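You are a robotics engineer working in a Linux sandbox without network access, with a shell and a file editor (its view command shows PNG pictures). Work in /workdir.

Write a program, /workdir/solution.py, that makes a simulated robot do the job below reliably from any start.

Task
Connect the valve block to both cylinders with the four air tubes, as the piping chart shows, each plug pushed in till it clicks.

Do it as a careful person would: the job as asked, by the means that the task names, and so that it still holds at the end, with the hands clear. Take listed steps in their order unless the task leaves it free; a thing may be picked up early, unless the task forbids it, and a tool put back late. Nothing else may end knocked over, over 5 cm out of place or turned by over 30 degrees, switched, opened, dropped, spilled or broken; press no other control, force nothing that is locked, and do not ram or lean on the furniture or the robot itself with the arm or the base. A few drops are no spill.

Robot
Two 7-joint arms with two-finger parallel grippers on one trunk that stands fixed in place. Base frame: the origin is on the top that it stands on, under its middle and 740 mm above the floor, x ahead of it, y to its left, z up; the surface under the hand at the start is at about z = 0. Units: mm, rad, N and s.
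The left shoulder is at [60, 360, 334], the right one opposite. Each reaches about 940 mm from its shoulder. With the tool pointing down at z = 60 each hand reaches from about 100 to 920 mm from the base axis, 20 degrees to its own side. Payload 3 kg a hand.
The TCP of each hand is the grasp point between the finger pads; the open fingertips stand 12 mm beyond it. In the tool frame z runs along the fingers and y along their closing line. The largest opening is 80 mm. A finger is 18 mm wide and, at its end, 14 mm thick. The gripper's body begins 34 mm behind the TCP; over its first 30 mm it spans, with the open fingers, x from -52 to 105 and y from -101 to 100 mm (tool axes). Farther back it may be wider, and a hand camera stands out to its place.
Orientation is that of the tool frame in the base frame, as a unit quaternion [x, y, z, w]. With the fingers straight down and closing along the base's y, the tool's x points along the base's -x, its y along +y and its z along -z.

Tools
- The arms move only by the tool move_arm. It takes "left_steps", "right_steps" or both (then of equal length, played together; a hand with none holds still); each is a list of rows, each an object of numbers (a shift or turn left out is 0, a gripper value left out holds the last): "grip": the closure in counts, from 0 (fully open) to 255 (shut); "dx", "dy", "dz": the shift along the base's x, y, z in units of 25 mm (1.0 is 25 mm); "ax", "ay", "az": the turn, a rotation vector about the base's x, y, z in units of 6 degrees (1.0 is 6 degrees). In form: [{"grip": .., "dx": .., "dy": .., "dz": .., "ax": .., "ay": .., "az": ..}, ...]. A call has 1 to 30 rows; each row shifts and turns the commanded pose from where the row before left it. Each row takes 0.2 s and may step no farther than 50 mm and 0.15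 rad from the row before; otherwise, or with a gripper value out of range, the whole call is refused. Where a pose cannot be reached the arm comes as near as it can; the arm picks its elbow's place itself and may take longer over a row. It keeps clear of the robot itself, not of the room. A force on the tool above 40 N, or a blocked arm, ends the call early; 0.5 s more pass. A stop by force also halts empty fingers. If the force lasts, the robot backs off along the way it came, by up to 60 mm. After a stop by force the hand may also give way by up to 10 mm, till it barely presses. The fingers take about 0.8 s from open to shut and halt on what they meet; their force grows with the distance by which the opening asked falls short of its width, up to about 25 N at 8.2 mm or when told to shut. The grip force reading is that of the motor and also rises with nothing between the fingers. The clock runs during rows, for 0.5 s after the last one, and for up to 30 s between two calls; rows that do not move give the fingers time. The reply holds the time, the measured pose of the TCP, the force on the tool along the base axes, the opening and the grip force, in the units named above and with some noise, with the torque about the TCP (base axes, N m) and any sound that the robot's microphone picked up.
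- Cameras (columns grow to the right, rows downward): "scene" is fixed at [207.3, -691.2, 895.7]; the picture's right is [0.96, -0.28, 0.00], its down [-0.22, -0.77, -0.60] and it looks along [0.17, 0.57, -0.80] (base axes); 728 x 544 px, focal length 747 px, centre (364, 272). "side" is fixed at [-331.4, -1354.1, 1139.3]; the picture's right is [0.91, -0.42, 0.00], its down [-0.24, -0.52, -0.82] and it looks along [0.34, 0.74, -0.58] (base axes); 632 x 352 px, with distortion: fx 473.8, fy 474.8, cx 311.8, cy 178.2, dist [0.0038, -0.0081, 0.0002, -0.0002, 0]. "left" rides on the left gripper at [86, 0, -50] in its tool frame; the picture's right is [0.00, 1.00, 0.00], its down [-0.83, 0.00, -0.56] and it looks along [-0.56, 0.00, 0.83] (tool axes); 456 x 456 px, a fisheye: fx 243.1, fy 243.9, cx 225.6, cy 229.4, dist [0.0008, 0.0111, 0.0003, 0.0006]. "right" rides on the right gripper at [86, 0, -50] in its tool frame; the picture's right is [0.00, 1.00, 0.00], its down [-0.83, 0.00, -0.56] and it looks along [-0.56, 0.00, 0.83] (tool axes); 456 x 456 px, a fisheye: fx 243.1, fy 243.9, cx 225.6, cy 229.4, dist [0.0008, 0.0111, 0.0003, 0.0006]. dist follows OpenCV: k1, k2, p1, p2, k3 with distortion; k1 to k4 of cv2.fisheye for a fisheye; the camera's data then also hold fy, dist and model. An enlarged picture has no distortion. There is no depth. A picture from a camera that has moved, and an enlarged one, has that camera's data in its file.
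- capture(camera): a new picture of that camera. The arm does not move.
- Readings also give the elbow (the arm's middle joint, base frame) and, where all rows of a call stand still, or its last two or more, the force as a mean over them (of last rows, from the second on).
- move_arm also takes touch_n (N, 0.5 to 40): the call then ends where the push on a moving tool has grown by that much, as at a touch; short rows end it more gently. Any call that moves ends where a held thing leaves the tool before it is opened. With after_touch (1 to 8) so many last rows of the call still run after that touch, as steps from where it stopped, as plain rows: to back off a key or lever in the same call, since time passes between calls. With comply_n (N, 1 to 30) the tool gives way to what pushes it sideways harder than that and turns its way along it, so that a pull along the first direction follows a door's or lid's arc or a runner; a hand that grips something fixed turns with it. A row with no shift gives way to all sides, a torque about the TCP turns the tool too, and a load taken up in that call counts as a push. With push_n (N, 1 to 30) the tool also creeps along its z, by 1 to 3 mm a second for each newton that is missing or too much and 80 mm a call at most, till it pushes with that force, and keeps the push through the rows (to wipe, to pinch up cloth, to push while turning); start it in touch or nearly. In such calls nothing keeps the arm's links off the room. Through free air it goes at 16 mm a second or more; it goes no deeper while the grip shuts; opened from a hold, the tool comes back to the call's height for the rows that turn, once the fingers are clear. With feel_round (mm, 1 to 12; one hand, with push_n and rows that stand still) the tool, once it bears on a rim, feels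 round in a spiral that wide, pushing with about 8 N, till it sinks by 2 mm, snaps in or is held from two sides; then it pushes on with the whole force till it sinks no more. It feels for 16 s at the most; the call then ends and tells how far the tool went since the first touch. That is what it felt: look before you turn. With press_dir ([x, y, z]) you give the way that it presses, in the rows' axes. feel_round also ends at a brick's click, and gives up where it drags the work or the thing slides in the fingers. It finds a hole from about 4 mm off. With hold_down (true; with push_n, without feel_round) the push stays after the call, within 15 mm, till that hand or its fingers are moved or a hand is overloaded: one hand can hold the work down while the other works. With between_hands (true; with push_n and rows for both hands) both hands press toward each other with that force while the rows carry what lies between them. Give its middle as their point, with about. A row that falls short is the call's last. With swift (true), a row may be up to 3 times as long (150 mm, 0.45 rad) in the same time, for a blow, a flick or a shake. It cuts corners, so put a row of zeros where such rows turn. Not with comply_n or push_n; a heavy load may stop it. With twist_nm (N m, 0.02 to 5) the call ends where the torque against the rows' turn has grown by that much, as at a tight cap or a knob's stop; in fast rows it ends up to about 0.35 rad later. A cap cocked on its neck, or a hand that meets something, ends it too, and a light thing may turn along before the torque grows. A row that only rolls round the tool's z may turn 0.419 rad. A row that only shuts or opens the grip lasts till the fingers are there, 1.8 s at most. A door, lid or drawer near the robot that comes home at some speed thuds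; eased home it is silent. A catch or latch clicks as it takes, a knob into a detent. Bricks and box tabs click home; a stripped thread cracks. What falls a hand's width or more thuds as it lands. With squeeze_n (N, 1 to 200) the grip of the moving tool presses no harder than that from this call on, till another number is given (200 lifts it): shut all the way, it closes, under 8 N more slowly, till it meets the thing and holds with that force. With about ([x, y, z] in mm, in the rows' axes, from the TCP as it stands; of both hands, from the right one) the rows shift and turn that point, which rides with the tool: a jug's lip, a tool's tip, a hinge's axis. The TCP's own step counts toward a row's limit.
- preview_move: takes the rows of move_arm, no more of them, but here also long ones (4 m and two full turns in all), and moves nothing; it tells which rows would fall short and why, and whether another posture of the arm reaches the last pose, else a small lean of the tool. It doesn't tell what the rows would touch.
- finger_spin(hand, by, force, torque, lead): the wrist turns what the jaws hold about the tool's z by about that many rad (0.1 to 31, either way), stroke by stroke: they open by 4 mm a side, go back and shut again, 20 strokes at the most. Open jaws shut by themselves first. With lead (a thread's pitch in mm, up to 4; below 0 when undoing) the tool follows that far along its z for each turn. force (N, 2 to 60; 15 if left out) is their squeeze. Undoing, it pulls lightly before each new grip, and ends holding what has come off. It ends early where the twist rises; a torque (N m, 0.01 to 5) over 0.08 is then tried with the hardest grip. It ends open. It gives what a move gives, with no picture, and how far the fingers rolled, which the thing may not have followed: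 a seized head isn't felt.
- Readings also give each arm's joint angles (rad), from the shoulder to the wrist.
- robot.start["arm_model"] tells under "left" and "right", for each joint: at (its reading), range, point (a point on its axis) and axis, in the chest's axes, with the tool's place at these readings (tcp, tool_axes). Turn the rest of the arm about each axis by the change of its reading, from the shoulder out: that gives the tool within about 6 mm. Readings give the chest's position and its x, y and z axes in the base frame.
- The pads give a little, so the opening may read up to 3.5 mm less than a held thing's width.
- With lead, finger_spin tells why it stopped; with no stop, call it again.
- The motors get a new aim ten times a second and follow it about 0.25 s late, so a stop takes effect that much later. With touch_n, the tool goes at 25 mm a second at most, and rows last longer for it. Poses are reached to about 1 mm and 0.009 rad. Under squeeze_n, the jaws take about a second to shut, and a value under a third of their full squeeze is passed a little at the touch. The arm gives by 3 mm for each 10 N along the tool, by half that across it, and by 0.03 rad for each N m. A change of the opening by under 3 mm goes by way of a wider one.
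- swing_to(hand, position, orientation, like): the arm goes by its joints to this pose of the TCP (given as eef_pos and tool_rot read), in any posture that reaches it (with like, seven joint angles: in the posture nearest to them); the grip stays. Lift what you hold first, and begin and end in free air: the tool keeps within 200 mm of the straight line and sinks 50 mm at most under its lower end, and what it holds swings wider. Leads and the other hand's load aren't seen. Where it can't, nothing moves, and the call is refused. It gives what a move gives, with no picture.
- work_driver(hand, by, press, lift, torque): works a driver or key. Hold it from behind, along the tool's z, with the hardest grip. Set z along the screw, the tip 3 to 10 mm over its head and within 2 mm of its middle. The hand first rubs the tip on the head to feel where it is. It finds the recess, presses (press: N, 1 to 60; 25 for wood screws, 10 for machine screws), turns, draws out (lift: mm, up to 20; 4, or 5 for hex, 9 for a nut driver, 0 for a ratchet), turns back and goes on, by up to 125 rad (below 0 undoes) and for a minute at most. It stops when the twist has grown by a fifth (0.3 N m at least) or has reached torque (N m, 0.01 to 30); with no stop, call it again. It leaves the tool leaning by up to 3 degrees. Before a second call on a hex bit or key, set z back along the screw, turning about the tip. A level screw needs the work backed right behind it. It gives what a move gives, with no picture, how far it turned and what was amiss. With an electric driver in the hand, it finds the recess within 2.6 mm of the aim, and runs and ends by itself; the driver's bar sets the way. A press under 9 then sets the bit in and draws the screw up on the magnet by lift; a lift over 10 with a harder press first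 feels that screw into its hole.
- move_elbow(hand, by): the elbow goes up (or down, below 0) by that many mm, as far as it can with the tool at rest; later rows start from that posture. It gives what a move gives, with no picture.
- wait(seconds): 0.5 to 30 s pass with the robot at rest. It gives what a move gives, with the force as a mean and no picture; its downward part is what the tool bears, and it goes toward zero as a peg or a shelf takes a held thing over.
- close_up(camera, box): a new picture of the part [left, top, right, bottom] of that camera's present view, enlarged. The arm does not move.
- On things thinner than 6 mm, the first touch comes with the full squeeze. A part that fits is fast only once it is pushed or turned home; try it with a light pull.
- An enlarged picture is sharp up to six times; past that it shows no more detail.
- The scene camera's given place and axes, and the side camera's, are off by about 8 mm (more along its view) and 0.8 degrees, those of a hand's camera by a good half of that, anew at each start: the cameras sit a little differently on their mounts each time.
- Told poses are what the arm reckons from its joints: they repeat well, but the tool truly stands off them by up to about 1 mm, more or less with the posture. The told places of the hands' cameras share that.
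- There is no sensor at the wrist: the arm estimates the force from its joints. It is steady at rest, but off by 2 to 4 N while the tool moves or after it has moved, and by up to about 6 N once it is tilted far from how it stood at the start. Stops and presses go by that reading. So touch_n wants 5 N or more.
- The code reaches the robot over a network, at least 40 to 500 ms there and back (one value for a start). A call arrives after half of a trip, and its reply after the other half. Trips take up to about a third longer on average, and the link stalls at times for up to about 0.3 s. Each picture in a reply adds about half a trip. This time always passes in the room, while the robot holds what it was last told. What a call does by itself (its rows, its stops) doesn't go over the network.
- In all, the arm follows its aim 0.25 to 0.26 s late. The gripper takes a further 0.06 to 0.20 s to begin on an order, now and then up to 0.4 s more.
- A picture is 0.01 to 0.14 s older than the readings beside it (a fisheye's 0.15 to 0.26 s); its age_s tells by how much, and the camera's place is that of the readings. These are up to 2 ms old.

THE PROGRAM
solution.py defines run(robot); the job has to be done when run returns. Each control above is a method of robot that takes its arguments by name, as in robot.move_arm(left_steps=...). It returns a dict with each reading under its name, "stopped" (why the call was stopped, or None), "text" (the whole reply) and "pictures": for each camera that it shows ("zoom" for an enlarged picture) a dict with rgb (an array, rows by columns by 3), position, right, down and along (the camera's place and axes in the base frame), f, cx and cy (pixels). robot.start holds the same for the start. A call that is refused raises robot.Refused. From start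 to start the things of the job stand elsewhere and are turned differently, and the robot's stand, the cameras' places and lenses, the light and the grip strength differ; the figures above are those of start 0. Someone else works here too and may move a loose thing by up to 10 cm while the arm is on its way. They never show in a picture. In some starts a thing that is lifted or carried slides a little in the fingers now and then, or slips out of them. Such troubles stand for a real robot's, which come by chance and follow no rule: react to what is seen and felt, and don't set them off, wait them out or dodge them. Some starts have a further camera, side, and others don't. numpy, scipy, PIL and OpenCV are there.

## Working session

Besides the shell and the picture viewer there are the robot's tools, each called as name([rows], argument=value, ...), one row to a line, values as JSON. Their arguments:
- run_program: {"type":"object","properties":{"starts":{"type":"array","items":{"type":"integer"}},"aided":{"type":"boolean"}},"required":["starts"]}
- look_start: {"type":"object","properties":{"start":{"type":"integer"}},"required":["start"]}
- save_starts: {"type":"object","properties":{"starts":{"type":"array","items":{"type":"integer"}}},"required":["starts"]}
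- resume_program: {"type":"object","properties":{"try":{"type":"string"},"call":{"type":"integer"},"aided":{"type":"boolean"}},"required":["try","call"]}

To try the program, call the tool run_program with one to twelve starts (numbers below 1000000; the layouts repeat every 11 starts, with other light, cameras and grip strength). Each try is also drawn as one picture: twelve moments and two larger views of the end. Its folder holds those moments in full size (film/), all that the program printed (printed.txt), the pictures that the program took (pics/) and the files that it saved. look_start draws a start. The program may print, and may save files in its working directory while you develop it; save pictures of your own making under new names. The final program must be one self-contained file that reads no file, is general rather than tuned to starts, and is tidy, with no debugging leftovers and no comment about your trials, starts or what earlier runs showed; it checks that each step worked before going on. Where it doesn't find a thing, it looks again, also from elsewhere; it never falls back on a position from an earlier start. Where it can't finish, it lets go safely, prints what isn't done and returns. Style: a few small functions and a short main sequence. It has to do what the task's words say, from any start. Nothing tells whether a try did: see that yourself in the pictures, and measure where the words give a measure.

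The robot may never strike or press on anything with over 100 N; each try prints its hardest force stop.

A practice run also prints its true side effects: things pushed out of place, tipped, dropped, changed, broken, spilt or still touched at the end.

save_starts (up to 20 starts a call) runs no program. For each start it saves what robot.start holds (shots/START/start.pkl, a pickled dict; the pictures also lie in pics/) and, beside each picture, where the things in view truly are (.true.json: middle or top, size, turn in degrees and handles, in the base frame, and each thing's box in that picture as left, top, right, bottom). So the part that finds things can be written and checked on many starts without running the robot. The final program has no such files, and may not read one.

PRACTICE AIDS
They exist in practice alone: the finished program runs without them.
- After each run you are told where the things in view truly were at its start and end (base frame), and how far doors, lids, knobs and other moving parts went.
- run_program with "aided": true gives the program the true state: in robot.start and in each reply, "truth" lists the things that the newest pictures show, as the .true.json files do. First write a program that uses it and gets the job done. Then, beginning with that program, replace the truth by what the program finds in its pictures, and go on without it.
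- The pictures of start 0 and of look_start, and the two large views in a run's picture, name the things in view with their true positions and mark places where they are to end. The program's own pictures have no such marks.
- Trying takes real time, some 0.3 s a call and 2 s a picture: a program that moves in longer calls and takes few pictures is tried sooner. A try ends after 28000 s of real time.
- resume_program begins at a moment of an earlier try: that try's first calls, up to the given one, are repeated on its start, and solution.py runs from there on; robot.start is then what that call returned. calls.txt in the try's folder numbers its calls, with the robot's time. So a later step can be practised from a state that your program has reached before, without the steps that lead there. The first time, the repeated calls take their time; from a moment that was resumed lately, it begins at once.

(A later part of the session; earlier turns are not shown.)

View /workdir/v/m.png

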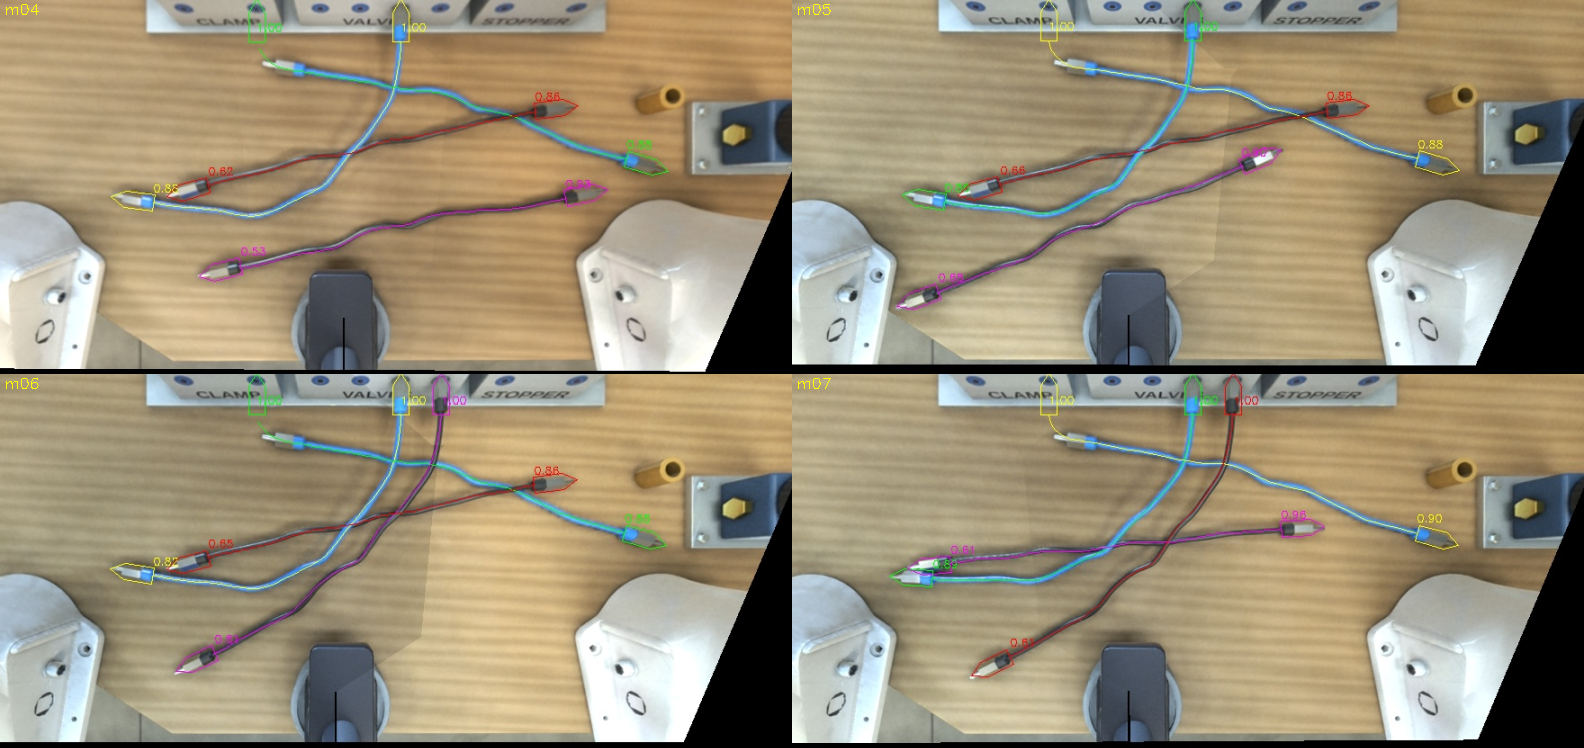

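```bash
cd /workdir; wc -l src/*.py dev/*.py; cat build.sh; cat src/a_head.py src/b_cam.py
```

```text
   33 src/a_head.py
  131 src/b_cam.py
  190 src/c_map.py
   94 src/d_arm.py
  273 src/e_plan.py
  226 src/f_act.py
   81 dev/base.py
   32 dev/cam.py
   21 dev/dbg.py
   21 dev/e1.py
   24 dev/e10.py
   51 dev/e11.py
   38 dev/e2.py
   38 dev/e3.py
   40 dev/e4.py
   11 dev/e5.py
   15 dev/e6.py
   22 dev/e7.py
   30 dev/e8.py
   25 dev/e9.py
    8 dev/fk.py
   16 dev/t_cal.py
   25 dev/t_col.py
   29 dev/t_fit.py
   27 dev/t_map.py
   18 dev/t_plan.py
   21 dev/t_reach.py
   21 dev/vo.py
   70 dev/wrap.py
 1631 total
#!/bin/bash
# build.sh [final|dev|lite]
cd /workdir
if [ "$1" = final ]; then cat src/*.py > solution.py
else cat src/*.py > solution.py; echo "INHAND=$([ "$1" = lite ] && echo False || echo True)" >> solution.py; cat dev/dbg.py dev/wrap.py >> solution.py; fi
python -m py_compile solution.py
"""Connect the valve block to both cylinders with the four air tubes."""
import itertools

import cv2
import numpy as np
from scipy.ndimage import map_coordinates
from scipy.optimize import least_squares
from scipy.spatial.distance import cdist
from scipy.spatial.transform import Rotation

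# The piping chart, and each port's place along the block's face (mm, to the left).
CHART = {"blue": [("1A", "STOPPER OUT"), ("CLAMP OUT", "2A")],
         "black": [("1B", "STOPPER IN"), ("CLAMP IN", "2B")]}
PORTS = {"CLAMP IN": 196, "CLAMP OUT": 124, "1A": 60, "1B": 20, "2A": -20, "2B": -60,
         "STOPPER OUT": -124, "STOPPER IN": -196}
PORT_HEIGHT = 45.0
UP = np.array([0.0, 0.0, 1.0])


def heading(yaw):
    """Level unit vector(s) at an angle in degrees."""
    a = np.radians(yaw)
    return np.stack([np.cos(a), np.sin(a), np.zeros_like(a)], -1)


def bearing(v):
    return np.degrees(np.arctan2(v[..., 1], v[..., 0]))


def wrap(angle):
    return (angle + 180) % 360 - 180


# ---------------------------------------------------------------- cameras and the block

class View:
    """A picture and its camera, corrected by the error of its mount (shift, turn)."""

    def __init__(self, picture, mount=np.zeros(6)):
        self.picture = picture
        axes = np.array([picture[k] for k in ("right", "down", "along")], float)
        self.position = np.asarray(picture["position"], float) + mount[:3] @ axes
        self.axes = Rotation.from_rotvec(mount[3:]).as_matrix() @ axes

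    def pixel(self, points):
        p = self.picture
        c = (points - self.position) @ self.axes.T
        if p.get("model") == "fisheye":
            r = np.maximum(np.hypot(c[..., 0], c[..., 1]), 1e-9)
            a = np.arctan2(r, c[..., 2])
            scale = a * np.polyval([*p["dist"][::-1], 1], a * a) / r
        else:
            scale = 1 / np.maximum(c[..., 2], 1e-3)
        return np.stack([p["cx"] + p["f"] * c[..., 0] * scale,
                         p["cy"] + p.get("fy", p["f"]) * c[..., 1] * scale], -1)

    def sample(self, points):
        """Colours at a grid of points, and how far inside the picture each one lies."""
        uv = self.pixel(points).astype(np.float32)
        rgb = np.asarray(self.picture["rgb"], np.float32)
        size = np.array(rgb.shape[1::-1]) - 1
        inside = np.minimum(uv, size - uv).min(-1)
        colours = cv2.remap(rgb, uv[..., 0], uv[..., 1], cv2.INTER_LINEAR,
                            borderMode=cv2.BORDER_REPLICATE)
        return colours + 4, inside

    def onto(self, points, z):
        """Where the lines of sight through these points meet the height z."""
        rays = points - self.position
        return self.position + rays * (z - self.position[2]) / rays[..., 2:]


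class Block:
    """The face with the eight ports: the middle of their row, and the way into them."""

    def __init__(self, pose):
        self.pose = np.array(pose, float)
        self.middle, self.yaw = self.pose[:3], self.pose[3]
        self.inward, self.left = heading(self.yaw), heading(self.yaw + 90)

    def port(self, name):
        return self.middle + PORTS[name] * self.left

    def collar(self, name):
        """Where the collar of a plug that is home in this port ends."""
        return self.port(name) - 33 * self.inward

    def local(self, points):
        """Depth behind the face, place along it and height over the table."""
        d = points - self.middle
        return np.stack([d @ self.inward, d @ self.left, d[..., 2] + PORT_HEIGHT], -1)


def grid(xs, ys, z):
    return np.stack(np.broadcast_arrays(xs[:, None], ys[None, :], float(z)), -1)


def blur(image, sigma):
    return cv2.GaussianBlur(image, (0, 0), sigma)


def blueness(rgb):
    return np.log(rgb[..., 2] / rgb[..., 0])


def radius_map(half, step=1.0):
    span = np.arange(-half, half + step / 2, step)
    return np.hypot(*np.meshgrid(span, span))


def find_block(view):
    """The pose at which all eight ports fall on blue spots, or None."""
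    xs, ys = np.arange(150.0, 560), np.arange(-600.0, 600)
    blue = blur(blueness(view.sample(grid(xs, ys, PORT_HEIGHT))[0]), 3)
    around = cv2.dilate(blue, (np.abs(radius_map(17) - 16) < 1).astype(np.uint8))
    spots = cv2.dilate(np.clip(blue - around, 0, 0.2), np.ones((5, 5)))
    best, pose = 0.7, None
    for yaw in np.arange(-30, 30.5, 0.5):
        shifts = [np.round(-s * heading(yaw + 90)[:2]).astype(int) for s in PORTS.values()]
        total = blur(sum(np.roll(spots, shift, (0, 1)) for shift in shifts), 1.5)
        i, j = np.unravel_index(total.argmax(), total.shape)
        if total[i, j] > best:
            best, pose = total[i, j], [xs[i], ys[j], PORT_HEIGHT, yaw]
    return pose and Block(pose)


def find_ring(view, block, name, reach):
    """The pixel at the middle of a port's blue ring, or None where it isn't seen."""
    step = 0.4
    span = np.arange(-12 - reach, 12 + reach + step / 2, step)
    patch = block.port(name) + span[:, None, None] * UP + span[None, :, None] * block.left
    rgb, inside = view.sample(patch)
    ring = blur((np.abs(radius_map(12, step) - 6) < 2.6).astype(np.float32), 1.2 / step)
    match = cv2.matchTemplate(blur(blueness(rgb), 1), ring, cv2.TM_CCOEFF_NORMED)
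    i, j = np.unravel_index(match.argmax(), match.shape)
    if inside.min() < 0 or match[i, j] < 0.7 or min(i, j) == 0 or max(i, j) == len(match) - 1:
        return None
    weight = np.maximum(match - 0.93 * match[i, j], 0)
    middle = len(ring) // 2
    centres = patch[middle:middle + len(match), middle:middle + len(match)]
    return view.pixel((centres * weight[..., None]).sum((0, 1)) / weight.sum())


def calibrate(pictures, block):
    """Fit the block's pose and the camera's mount to the rings seen from several sides."""
    mount = np.zeros(6)
    for reach in (14, 4):
        seen = [(p, name, find_ring(View(p, mount), block, name, reach))
                for p in pictures for name in PORTS]
        seen = [s for s in seen if s[2] is not None]
        if len(seen) < 14:
            return None

        def misfit(x):
            pixels = [View(p, x[4:]).pixel(Block(x[:4]).port(n)) - uv for p, n, uv in seen]
            return np.r_[np.ravel(pixels) / 0.4, x[4:7] / 5, x[7:] / 0.012, (x[2] - PORT_HEIGHT) / 0.5]

        x = least_squares(misfit, np.r_[block.pose, mount], loss="soft_l1", x_scale="jac").x
        block, mount = Block(x[:4]), x[4:]
    if np.median(np.abs(misfit(x))) > 2:
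        return None
    return block, mount
```

```bash
cd /workdir; cat src/c_map.py src/d_arm.py
```

```text
# ---------------------------------------------------------------- plugs and tubes

TUBE_LENGTH = 372.0     # between the collars
STRIDE = 4.0            # step in following a tube
LAST = 46               # a tube is kept as the points 0 to LAST
SHARE = np.linspace(0, 1, LAST + 1)


def ramp(value, low, high):
    return np.clip((value - low) / (high - low), 0, 1)


class Map:
    """What lies at height z, seen from above, at one pixel a millimetre."""

    def __init__(self, views, block, z, low, high):
        self.eye, self.low, self.z = views[0], np.array(low, float), z
        self.points = grid(np.arange(low[0], high[0]), np.arange(low[1], high[1]), z)
        tone = np.zeros(self.points.shape[:2] + (2,), np.float32)
        best = np.zeros(tone.shape[:2])
        for view in views:
            rgb, inside = view.sample(self.points)
            part = np.stack([np.log(rgb.mean(-1)), blueness(rgb)], -1)
            warm = (inside > 0) & (part[..., 1] < np.percentile(part[inside > 0, 1], 50))
            tone[inside > best] = (part - np.median(part[warm], 0))[inside > best]
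            best = np.maximum(best, inside)
        self.seen = best > 0
        place = block.local(self.points)
        self.open = (place[..., 0] < -7) | (np.abs(place[..., 1]) > 255)
        table = (self.seen & (np.abs(blur(tone[..., 1], 2)) < 0.15)).astype(np.float32)
        tone -= blur(tone * table[..., None], 20) / (blur(table, 20)[..., None] + 0.02)
        light, blue = np.moveaxis(blur(tone, 0.8), -1, 0)
        self.layers = {"brass": ramp(-blue, 0.2, 0.4), "blue": ramp(blue, 0.6, 1.0),
                       "filled": np.maximum(ramp(blue, 0.06, 0.24), ramp(-light, 0.5, 0.8))}
        self.layers["black"] = (ramp(-light, 0.2, 0.5) * ramp(blue, 0.0, 0.15)
                                * (1 - self.layers["blue"]))
        self.layers["filled"][~self.seen] = 1

    def at(self, layer, points):
        return map_coordinates(self.layers[layer], np.moveaxis(points[..., :2] - self.low, -1, 0),
                               order=1, mode="nearest")

    def plug_score(self, colour, rear, yaw):
        """How well a plug fits whose collar ends at rear and whose tip points along yaw."""
        along, across = heading(yaw)[..., None, :], heading(yaw + 90)[..., None, :]

        def mean(layer, ahead, aside):
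            s, t = np.array(list(itertools.product(ahead, aside))).T[..., None]
            return self.at(layer, rear[..., None, :] + s * along + t * across).mean(-1)

        def flanks(layer, ahead, aside):
            a, b = mean(layer, ahead, [aside]), mean(layer, ahead, [-aside])
            return 0.7 * np.minimum(a, b) + 0.3 * np.maximum(a, b)

        collar = mean(colour, (2, 6, 10), (-4.5, -1.5, 1.5, 4.5))
        body = mean("filled", (16, 22, 28), (-4.5, 0, 4.5))
        neck = mean(colour, (-4, -9, -14), (-1.5, 1.5)) - flanks(colour, (-3, -6, -9), 5.5)
        stem = mean("filled", (36, 41), (0,)) - flanks("filled", (38, 43, 48), 7)
        metal = 1 - mean(colour, (15, 19, 24), (-3, 0, 3))
        alone = 1 - flanks("filled", (6, 16, 26), 11)
        return collar * body * (0.3 * neck + 0.15 * stem + 0.35 * metal + 0.2 * alone)

    def refine(self, colour, rear, yaw):
        for step in (2, 1, 0.4):
            moves = np.array(list(itertools.product((-2, -1, 0, 1, 2), repeat=3))) * step
            rears, yaws = rear + moves * [1, 1, 0], yaw + 2 * moves[:, 2]
            scores = self.plug_score(colour, rears, yaws)
            weight = np.maximum(scores - scores.max() + 0.02, 0)
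            rear, yaw = np.average(rears, 0, weight), np.average(yaws, 0, weight)
        return End(rear, yaw, scores.max())

    def plugs(self, colour, allowed):
        """The likeliest loose plugs of one colour, best first."""
        cores = blur(self.layers[colour], 3)
        peaks = (cores > 0.55) & (cores > cv2.dilate(cores, np.ones((9, 9))) - 0.04) & allowed
        middles = self.points[::2, ::2][peaks[::2, ::2]][:, None]
        yaws = np.arange(0.0, 360, 10) + np.zeros(middles.shape[:1] + (1,))
        rears = middles - 6 * heading(yaws)
        scores = self.plug_score(colour, rears, yaws)
        found = []
        while len(found) < 10 and scores.size and scores.max() > 0.2:
            best = np.unravel_index(scores.argmax(), scores.shape)
            found.append(self.refine(colour, rears[best], yaws[best]))
            scores[(np.linalg.norm(rears - found[-1].rear, axis=-1) < 14)
                   & (np.abs(wrap(yaws - found[-1].yaw)) < 75)] = 0
            scores[best] = 0
        return found

    def trace(self, colour, start, ends):
        """Follow a tube from one end. Gives {end reached or None: (cost, points)}."""
        turns = np.array([0, -3, 3, -7, 7, -13, 13.0])
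        place, yaw, cost = start.rear[None], np.array([start.yaw + 180.0]), np.zeros(1)
        history, arrivals = [], {}

        def arrive(end, costs):
            i = costs.argmin()
            if costs[i] < arrivals.get(end, (1e3,))[0]:
                arrivals[end] = costs[i], len(history), i

        for n in range(1, int(1.2 * TUBE_LENGTH / STRIDE)):
            parent = np.repeat(np.arange(len(yaw)), len(turns))
            turn = np.tile(turns, len(yaw))
            yaw = yaw[parent] + turn
            place = place[parent] + STRIDE * heading(yaw - turn / 2)
            cost = cost[parent] + (turn / 9) ** 2 + self.at("off " + colour, place)
            order = np.argsort(cost)
            cell = np.round(np.c_[place[order, :2] / 1.5, yaw[order] % 360 / 6]) @ [1e6, 1e2, 1]
            keep = order[np.sort(np.unique(cell, return_index=True)[1])[:1200]]
            place, yaw, cost = place[keep], yaw[keep], cost[keep]
            history.append((place, parent[keep]))
            for end in [None, *ends] if n * STRIDE > 0.8 * TUBE_LENGTH else []:
                raised = sum(bool(e and e.port) for e in (start, end))
                length = ((n * STRIDE - TUBE_LENGTH * (1 + 0.045 * raised)) / (9 + 4 * raised)) ** 2
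                if end is None:
                    arrive(None, cost + 20 * length)
                elif end is not start:
                    miss = np.linalg.norm(place - end.rear, axis=-1)
                    arrive(end, cost + length + (miss / 3) ** 2 + (wrap(yaw - end.yaw) / 15) ** 2)
        paths = {}
        for end, (total, n, i) in arrivals.items():
            points = []
            for places, parents in history[:n][::-1]:
                points.append(places[i])
                i = parents[i]
            paths[end] = total, np.array([start.rear, *points[::-1]])
        return paths


class End:
    """A tube's plug: where its collar ends, the way it points, and the port that it is in."""

    def __init__(self, rear, yaw, score=1.0, port=None):
        self.rear, self.yaw, self.score, self.port = rear, wrap(yaw), score, port


class Tube:
    """A tube's middle line from its first end to its second. A hidden end is None."""

    def __init__(self, colour, ends, points):
        if ends[1] and ends[1].port and not ends[0].port:
            ends, points = ends[::-1], points[::-1]
        self.colour, self.ends = colour, ends
        self.ports = [e.port for e in ends if e and e.port]
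        along = np.linspace(0, 1, len(points))
        self.points = np.stack([np.interp(SHARE, along, c) for c in points.T], -1)
        self.points[:, 2] = (3 + 0 * SHARE,
                             24 + 21 * np.cos(np.pi * ramp(SHARE, 0, 0.85)),
                             PORT_HEIGHT - 10 * np.sin(np.pi * SHARE))[len(self.ports)]

    def tangent(self, i):
        return bearing(self.points[min(i + 1, LAST)] - self.points[max(i - 1, 0)])

    def solid(self):
        """Balls (x, y, z, radius) that cover the tube and its plugs."""
        balls = [np.c_[self.points, 3 + 0 * SHARE]]
        for end in filter(None, self.ends):
            middles = end.rear + np.outer([6, 13, 20, 26, 38, 45], heading(end.yaw))
            balls.append(np.c_[middles, [7, 8, 8, 8, 3, 3]])
        return np.concatenate(balls)


def find_tubes(table, block, colour, plugged):
    """The two tubes of one colour that together explain the map best."""
    bulky = cv2.morphologyEx(table.layers["filled"] * table.open, cv2.MORPH_OPEN, np.ones((31, 31)))
    own = blur(table.layers[colour] * (1 - bulky) * table.open, 1)
    table.layers["off " + colour] = (1 - own) * (3 - 2.2 * table.layers["filled"]) + 2 * ~table.open
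    fixed = [End(table.eye.onto(block.collar(p), table.z), block.yaw, port=p) for p in plugged]
    ends = fixed + [e for e in table.plugs(colour, table.open & (bulky < 0.7))
                    if all(np.linalg.norm(e.rear - f.rear) > 16 for f in fixed)]
    options = []
    for start in ends:
        for end, (cost, points) in table.trace(colour, start, ends).items():
            gain = sum(200 if e.port else 60 * (e.score - 0.15) for e in (start, end) if e)
            options.append((cost - gain, [start, end], points))

    def joint_cost(pair):
        (cost_a, ends_a, a), (cost_b, ends_b, b) = pair
        return cost_a + cost_b + 1.5 * (cdist(a, b).min(1) < 3).sum()

    pairs = [(a, b) for a, b in itertools.combinations(options, 2)
             if not any(e and e in b[1] for e in a[1])]
    best = min(pairs, key=joint_cost) if pairs else sorted(options, key=lambda o: o[0])[:1]
    tubes = [Tube(colour, ends, points) for cost, ends, points in best if cost < 40]
    for tube in tubes:
        tube.points = table.eye.onto(tube.points * [1, 1, 0] + table.z * UP, tube.points[:, 2:])
    for end in fixed:
        end.rear = block.collar(end.port)
    return tubes


# ---------------------------------------------------------------- moving an arm

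DOWN = Rotation.from_quat([0, 1, 0, 0])
LOOK = np.array([210.0, 0, 320, 0, -15])
LOOK_JOINTS = [1.0, -0.1, 0.1, 2.3, 0, 1.0, 1.1]
PARK_JOINTS = [-1.05, -0.2, 0, 2.1, 0, 1.24, 0]


def pose(point, yaw, pitch):
    """A tool pose. The fingers lean by pitch toward yaw; the camera is on the other side."""
    return np.array([*point, yaw, pitch], float)


def raised(p, z):
    return np.array([p[0], p[1], z, p[3], p[4]])


def attitude(p):
    return Rotation.from_euler("yz", [-p[4], p[3]], degrees=True) * DOWN


def row(shift=(0, 0, 0), turn=(0, 0, 0)):
    values = [*np.divide(shift, 25), *np.divide(turn, np.radians(6))]
    return dict(zip(("dx", "dy", "dz", "ax", "ay", "az"), map(float, values)))


def closure(opening):
    return int(round(255 * (1 - opening / 80)))


class Arm:
    def __init__(self, robot, name):
        self.robot, self.name, self.side = robot, name, 1 if name == "left" else -1
        self.reply, self.mount, self.block = robot.start, np.zeros(6), None

    def read(self, key):
        return np.array(self.reply[f"{self.name}_{key}"], float)

    def pose(self):
        turn = Rotation.from_quat(self.read("tool_rot"))
        yaw = bearing(turn.apply([0, 1, 0])) - 90
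        middle = -80 * self.side
        lean = turn.apply([0, 0, 1])
        pitch = np.degrees(np.arctan2(lean @ heading(yaw), -lean[2]))
        return pose(self.read("eef_pos"), middle + wrap(yaw - middle), pitch)

    def rows(self, poses, step, turn_step=8.0):
        at, turned = self.pose(), Rotation.from_quat(self.read("tool_rot"))
        rows = []
        for goal in poses:
            d = goal - at
            n = int(max(np.linalg.norm(d[:3]) / step, np.linalg.norm(d[3:]) / turn_step)) + 1
            for p in np.linspace(at, goal, n + 1)[1:]:
                rows.append(row(d[:3] / n, (attitude(p) * turned.inv()).as_rotvec()))
                turned = attitude(p)
            at = goal
        return rows

    def run(self, rows, **options):
        """Play rows. Gives the reason for an early stop, or None."""
        for i in range(0, len(rows), 30):
            self.reply = self.robot.move_arm(**{self.name + "_steps": rows[i:i + 30]}, **options)
            if self.reply["stopped"]:
                break
        return self.reply["stopped"]

    def go(self, *poses, step=40, **options):
        return self.run(self.rows(poses, step) + [row()] * (not options), **options)

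    def grip(self, opening):
        self.run([{"grip": closure(opening)}])
        return float(self.read("opening"))

    def heard(self, sound):
        return sound in str(self.reply.get("heard"))

    def can_reach(self, *poses):
        rows = next(r for r in (self.rows(poses, s, s / 3) for s in (60, 90, 135, 200, 400))
                    if len(r) <= 30)
        return "every row is in reach" in self.robot.preview_move(**{self.name + "_steps": rows})["text"]

    def swing(self, goal, joints):
        self.reply = self.robot.swing_to(hand=self.name, position=goal[:3].tolist(),
                                         orientation=attitude(goal).as_quat().tolist(), like=joints)

    def park(self):
        self.swing(pose([310, 790 * self.side, 400], 60 * self.side, 0), PARK_JOINTS)

    def picture(self, box=None):
        if box is None:
            return self.robot.capture(camera=self.name)["pictures"][self.name]
        return self.robot.close_up(camera=self.name, box=box)["pictures"]["zoom"]
```

```bash
cd /workdir; cat src/e_plan.py
```

```text
# ---------------------------------------------------------------- choosing the next move

PITCH = 20.0            # lean of the fingers on a plug, which keeps the hand off the valves
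PLUG_OPENING, TUBE_OPENING = 22, 14
HAND = np.array([(x, y, z) for y in np.linspace(-102, 102, 13)
                 for x, z in ((-20, -34), (20, -34), (-30, -60), (30, -60))]
                + [(x, y * side, z) for side in (-1, 1) for x, y, z in
                   ((-52, 16, -42), (-31, 16, -42), (72, 12, -44), (105, 12, -44), (105, 12, -80),
                    (-12, 30, -22), (12, 30, -22), (-9, 16, 12), (9, 16, 12))])


def partner(port):
    return next(b for pairs in CHART.values() for pair in pairs for a, b in (pair, pair[::-1])
                if a == port)


def on_table(point, yaw, pitch):
    """The pose over a point at which the fingertips just clear the table."""
    lean = np.radians(abs(pitch))
    return pose([point[0], point[1], 12 * np.cos(lean) + 9 * np.sin(lean) + 1.3], yaw, pitch)


def on_plug(end, side):
    return on_table(end.rear + 13 * heading(end.yaw), wrap(end.yaw + 80 * side) - 80 * side, PITCH)


def at_port(block, port, gap):
    """The pose that holds a plug in line with a port, with the TCP this far from the face."""
    return pose(block.port(port) - gap * block.inward + 8.3 * UP, block.yaw, PITCH)


def hand_points(poses, points):
    ahead, lean = heading(poses[:, 3]), np.radians(poses[:, 4:])
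    axes = [-np.cos(lean) * ahead - np.sin(lean) * UP, heading(poses[:, 3] + 90),
            np.sin(lean) * ahead - np.cos(lean) * UP]
    return poses[:, None, :3] + np.asarray(points, float) @ np.stack(axes, 1)


def reach_margin(poses, sides):
    """Roughly how far (mm) the hand and wrist stay inside the room that the robot leaves them."""
    points = hand_points(poses, [(0, y, -70) for y in (-80, -40, 0, 40, 80)] + [(58, 0, -70), (0, 0, -197)])
    points = points[..., 0] + 1j * points[..., 1] * sides[:, None]
    hand, wrist = points[:, :-1], points[:, -1]
    return np.min([abs(hand + 11).min(1) - 86, abs(wrist + 80) - 175,
                   abs(hand - (60 - 360j)).min(1) - 136, abs(wrist - (60 - 360j)) - 180,
                   abs(wrist - (60 + 360j)) - 269,
                   3 * (125 - 60 * sides - poses[:, 3])], 0)


def bent_shapes():
    """The curves in which the table's friction holds a tube that is fast at one end."""
    load, way = (a.ravel() for a in np.meshgrid(np.arange(0.5, 7.1, 0.5), np.radians(np.arange(0, 360, 7.5))))
    angles, bend = [0 * load], 0 * load
    for _ in range(LAST - 1):
        bend = bend + load * np.sin(angles[-1] - way) / LAST
        angles.append(angles[-1] + bend / LAST)
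    steps = heading(np.degrees(np.array(angles[::-1]) - angles[-1]).T) * TUBE_LENGTH / LAST
    return np.concatenate([0 * steps[:, :1], steps.cumsum(1)], 1)


BENT = bent_shapes()


def laid(colour, points, port=None):
    """A tube as it would lie along these points, its first end loose or in a port."""
    ends = [End(points[0], bearing(points[0] - points[1]), port=port),
            End(points[-1] * [1, 1, 0] + 7 * UP, bearing(points[-1] - points[-2]))]
    return Tube(colour, ends, points)


class Hold:
    """One way to grip a tube: at its point index, on a plug (end) or on the tube itself."""

    def __init__(self, tube, index, side, grip, end=None):
        self.tube, self.index, self.side, self.grip, self.end = tube, index, side, grip, end
        self.opening = PLUG_OPENING if end else TUBE_OPENING


class Scene:
    """The tubes and obstacles at one look, and how hard each grip among them would be."""

    def __init__(self, table, block, plugged, setbacks):
        self.table, self.block, self.plugged, self.setbacks = table, block, plugged, setbacks
        self.tubes = [t for colour in CHART for t in
                      find_tubes(table, block, colour, [p for p in plugged if plugged[p] == colour])]
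        self.open_tubes = [t for t in self.tubes if len(t.ports) < 2]
        brass = cv2.morphologyEx(table.layers["brass"], cv2.MORPH_OPEN, np.ones((9, 9))) > 0.5
        bulky = cv2.morphologyEx(table.layers["filled"] * table.open * table.seen, cv2.MORPH_OPEN,
                                 np.ones((41, 41))) > 0.7
        tops = np.select([bulky, brass, ~table.seen], [175.0, 42.0, 55.0], -50.0)
        tops[[0, -1]] = tops[:, [0, -1]] = np.float64(55)
        table.layers["top"] = cv2.dilate(tops, np.ones((11, 11)))
        table.layers["gap"] = cv2.distanceTransform((~brass).astype(np.uint8), cv2.DIST_L2, 3)
        self.known = {}

    def collides(self, poses, ports):
        """For each pose, whether the hand would meet the block, its plugs or something else."""
        points = hand_points(poses, HAND)
        depth, along, z = np.moveaxis(self.block.local(points), -1, 0)
        top = self.table.at("top", points)
        for front, width, height in ((-9, 255, 7), (-2, 262, 86), (1, 62, 109), (22, 62, 132)):
            top = np.maximum(top, np.where((depth > front) & (abs(along) < width), height, -50))
        for port in ports:
            top = np.maximum(top, np.where((depth > -46) & (abs(along - PORTS[port]) < 14), 57, -50))
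        return (z < top).any(1)

    def awkwardness(self, poses, sides, ports):
        """The cost of poses whatever the tubes do: 0 is easy, 10 is not possible."""
        margin = reach_margin(poses, sides)
        cost = 2 * ramp(-margin, -35, 15) + 10 * (margin < -15) + 10 * self.collides(poses, ports)
        for side, place, weight in self.setbacks:
            near = np.linalg.norm(poses[:, :2] - place[:2], axis=1) < 12
            cost += weight * (near & (sides == side) & (abs(poses[:, 3:] - place[3:]).max(1) < 15))
        return cost

    def holds(self, tube):
        """A tube's holds, their poses, and their awkwardness now and with all ports filled."""
        if tube not in self.known:
            holds = [Hold(tube, i, side, on_plug(end, side), end) for side in (1, -1)
                     for i, end in zip((0, LAST), tube.ends) if end and not end.port]
            for i in range(LAST // 2 + 1 if tube.ports else 2, LAST - 1, 2):
                for side, pitch in itertools.product((1, -1), (0, 20)):
                    grip = on_table(tube.points[i], tube.tangent(i) % 180 - 90 * (side + 1), pitch)
                    holds.append(Hold(tube, i, side, raised(grip, max(grip[2], tube.points[i, 2] + 3))))
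            poses, sides = np.array([h.grip for h in holds]), np.array([h.side for h in holds])
            self.known[tube] = (holds, poses, self.awkwardness(poses, sides, self.plugged),
                                self.awkwardness(poses, sides, PORTS))
        return self.known[tube]

    def crowding(self, tube, others):
        """For each hold of a tube, the cost of what the other tubes leave no room for."""
        holds, poses = self.holds(tube)[:2]
        balls = np.concatenate([t.solid() for t in others] + [[[1e4, 0, 0, 0]]])
        ahead, aside = (way @ balls[:, :3].T - (way * poses[:, :3]).sum(1, keepdims=True)
                        for way in (heading(poses[:, 3]), heading(poses[:, 3] + 90)))
        high = balls[:, 2] > 16
        back = -10 - high * poses[:, 4:] * 0.8

        def distance(front, half_width):
            return np.maximum(np.maximum(back - ahead, ahead - front), abs(aside) - half_width) - balls[:, 3]

        plug = np.array([[bool(h.end)] for h in holds])
        room = distance(13, np.where(plug, PLUG_OPENING, TUBE_OPENING) / 2 + 14)
        room = np.minimum(room, np.where(plug, distance(33, 4), 99)) - 3 * high
        room[balls[:, 2] + 10 < poses[:, 2:3] - 15] = 99
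        return 4 * ramp(-room.min(1), -3, 5) + 4 * ramp(-room.min(1), 5, 20)

    def bent_from(self, colour, port, points):
        return laid(colour, self.block.collar(port) - points[:, :1] * self.block.inward
                    + points[:, 1:2] * self.block.left, port)

    def ports_for(self, hold, tubes):
        """The ports that a held plug may go into, so that the tube ends as a plain loop."""
        tube = hold.tube
        if tube.ports:
            return [] if partner(tube.ports[0]) in self.plugged else [partner(tube.ports[0])]
        taken = {p for t in tubes for p in t.ports} | set(self.plugged)
        tail = np.sign((tube.points[LAST - hold.index] - tube.points[hold.index]) @ self.block.left)
        ports = [max(pair, key=lambda p: -tail * PORTS[p]) for pair in CHART[tube.colour]
                 if not taken & set(pair)]
        return [p for p in ports if tail * self.block.port(p)[1] + 310 < 240]

    def difficulty(self, tubes):
        """How far this arrangement is from letting each tube be taken and plugged in."""
        handles, plugs = [], []
        for tube in (t for t in tubes if len(t.ports) < 2):
            holds, poses, now, later = self.holds(tube)
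            crowd = self.crowding(tube, [t for t in tubes if t is not tube])
            remote = np.hypot(poses[:, 0] - 150, np.maximum(abs(poses[:, 1]) - 170, 0)) / 100
            handles.append(np.minimum(later + crowd, 10).min() + 0.3 * remote.min())
            plugs.append(min([min(now[i] + crowd[i], 8) + remote[i] for i, h in enumerate(holds)
                              if h.end and self.ports_for(h, tubes)], default=12))
        return sum(handles) + 0.3 * sum(plugs) + min(plugs, default=0)

    def hazard(self, before, after):
        """The cost of a tube's way from one place to another past things that it could upset."""
        a, b = before.solid()[:, :3], after.solid()[:, :3]
        if len(a) != len(b):
            a, b = before.points, after.points
        gaps = [self.table.at("gap", a + (b - a) * f).min() for f in np.linspace(0, 1, 7)]
        outside = max(0, abs(b[:, 1]).max() - 330, -20 - b[:, 0].min())
        return max(0, min(gaps[0], 45) - min(gaps)) / 3 + outside / 40

    def ranked_holds(self, limit):
        found = []
        for tube in self.open_tubes:
            holds, _, now, _ = self.holds(tube)
            costs = now + self.crowding(tube, [t for t in self.tubes if t is not tube])
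            found += [(cost, hold) for cost, hold in zip(costs, holds) if cost < limit]
        return found

    def replaced(self, tube, new):
        return [new if t is tube else t for t in self.tubes]

    def stranded(self):
        """The tubes that no hand could take once the ports have plugs in them."""
        return [t for t in self.open_tubes if self.holds(t)[3].min() > 3]

    def insertions(self, limit):
        """(cost, hold, port) for each plug that can be taken and plugged in now."""
        moves = []
        for cost, hold in self.ranked_holds(limit):
            tube = hold.tube
            for port in self.ports_for(hold, self.tubes) if hold.end else []:
                if tube.ports:
                    moves.append((cost - 100, hold, port))
                    continue
                tube = hold.tube if hold.index == 0 else Tube(tube.colour, tube.ends[::-1], tube.points[::-1])
                shapes = BENT[BENT[:, -1, 1] * (PORTS[partner(port)] - PORTS[port]) > 0]
                depth, along, _ = self.block.local(tube.points[-1]) - self.block.local(self.block.collar(port))
                nearest = np.hypot(shapes[:, -1, 0] + depth, shapes[:, -1, 1] - along).argmin()
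                after = self.bent_from(tube.colour, port, shapes[nearest])
                cost += self.hazard(tube, after) + 0.3 * self.difficulty(self.replaced(hold.tube, after))
                moves.append((cost, hold, port))
        return sorted(moves, key=lambda m: m[0])

    def shifts(self, limit, chance):
        """(cost, hold, pose) for ways to lay a tube elsewhere; a cost under 0 is a gain."""
        holds = self.ranked_holds(limit)
        overhang = [min(h.index, LAST - h.index) * TUBE_LENGTH / LAST for _, h in holds]
        costs = np.array([c for c, _ in holds]) + np.array(overhang) / 100
        odds = np.exp(-2 * costs)
        for tube in self.open_tubes:
            for first_half in (True, False):
                group = np.array([h.tube is tube and (h.index < LAST / 2) == first_half for _, h in holds], bool)
                odds[group] /= odds[group].sum()
        moves, now = [], self.difficulty(self.tubes)
        for k in chance.choice(len(holds), 2500, p=odds / odds.sum()) if holds else []:
            hold = holds[k][1]
            tube, i = hold.tube, hold.index
            if tube.ports:
                after = self.bent_from(tube.colour, tube.ports[0], BENT[chance.integers(len(BENT))])
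            else:
                far = 0 if i > LAST / 2 else LAST
                goal = np.array([chance.uniform(70, 215), chance.uniform(-240, 240), 3])
                way = (goal - tube.points[far]) / np.linalg.norm(goal - tube.points[far]) * np.sign(i - far)
                after = laid(tube.colour, goal + np.outer(SHARE - SHARE[i], way) * TUBE_LENGTH)
            turn = wrap(after.tangent(i) - tube.tangent(i))
            offset = Rotation.from_euler("z", turn, degrees=True).apply(hold.grip[:3] - tube.points[i])
            put = pose(after.points[i] + offset + 3 * UP, hold.grip[3] + turn, hold.grip[4])
            cost = costs[k] + abs(turn) / 60 + np.linalg.norm(put[:2] - hold.grip[:2]) / 400
            if abs(turn) < 80 and reach_margin(put[None], np.array([hold.side]))[0] > 0 and len(moves) < 400:
                cost += self.awkwardness(put[None], np.array([hold.side]), self.plugged)[0]
                if cost < 10:
                    gain = now - self.difficulty(self.replaced(tube, after))
                    moves.append((0.4 * cost + self.hazard(tube, after) - gain, hold, put))
                    del self.known[after]
        return sorted(moves, key=lambda m: m[0])

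    def sweeps(self, tubes):
        """(cost, hold, pose) for ways to rake one of these tubes away from the block."""
        moves = []
        for tube, i, (side, yaw) in itertools.product(tubes, range(2, LAST - 1, 2), ((1, -180), (-1, 175))):
            depth, along, _ = self.block.local(tube.points[i])
            behind = min(depth + 11, -17)
            place = tube.points[i] + (behind - depth) * self.block.inward
            start = on_table(place, self.block.yaw + yaw, -38)
            stop = start - [*((behind + 135) * self.block.inward), 0, 0]
            if behind < -125:
                continue
            cost = self.awkwardness(np.array([start, stop]), np.array([side, side]), self.plugged).max()
            cost += (depth + 11 - behind) / 2 + min(i, LAST - i) / 12
            for other in (t for t in self.tubes if t is not tube):
                d, a, z = self.block.local(other.solid()[:, :3]).T
                lane = (abs(a - along) < 22) & (d < behind + 16)
                cost += 5 * (lane & (d > depth)).any() + (2 + 8 * bool(other.ports)) * (lane & (d > -160)).any()
            pivot = tube.points[0 if i > LAST / 2 else LAST]
            lever = np.linalg.norm(tube.points - pivot, axis=1) / np.linalg.norm(tube.points[i] - pivot)
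            cost += self.hazard(tube, laid(tube.colour, tube.points + np.outer(lever, (stop - start)[:3])))
            moves.append((cost, Hold(tube, i, side, start), stop))
        return sorted((m for m in moves if m[0] < 10), key=lambda m: m[0])
```

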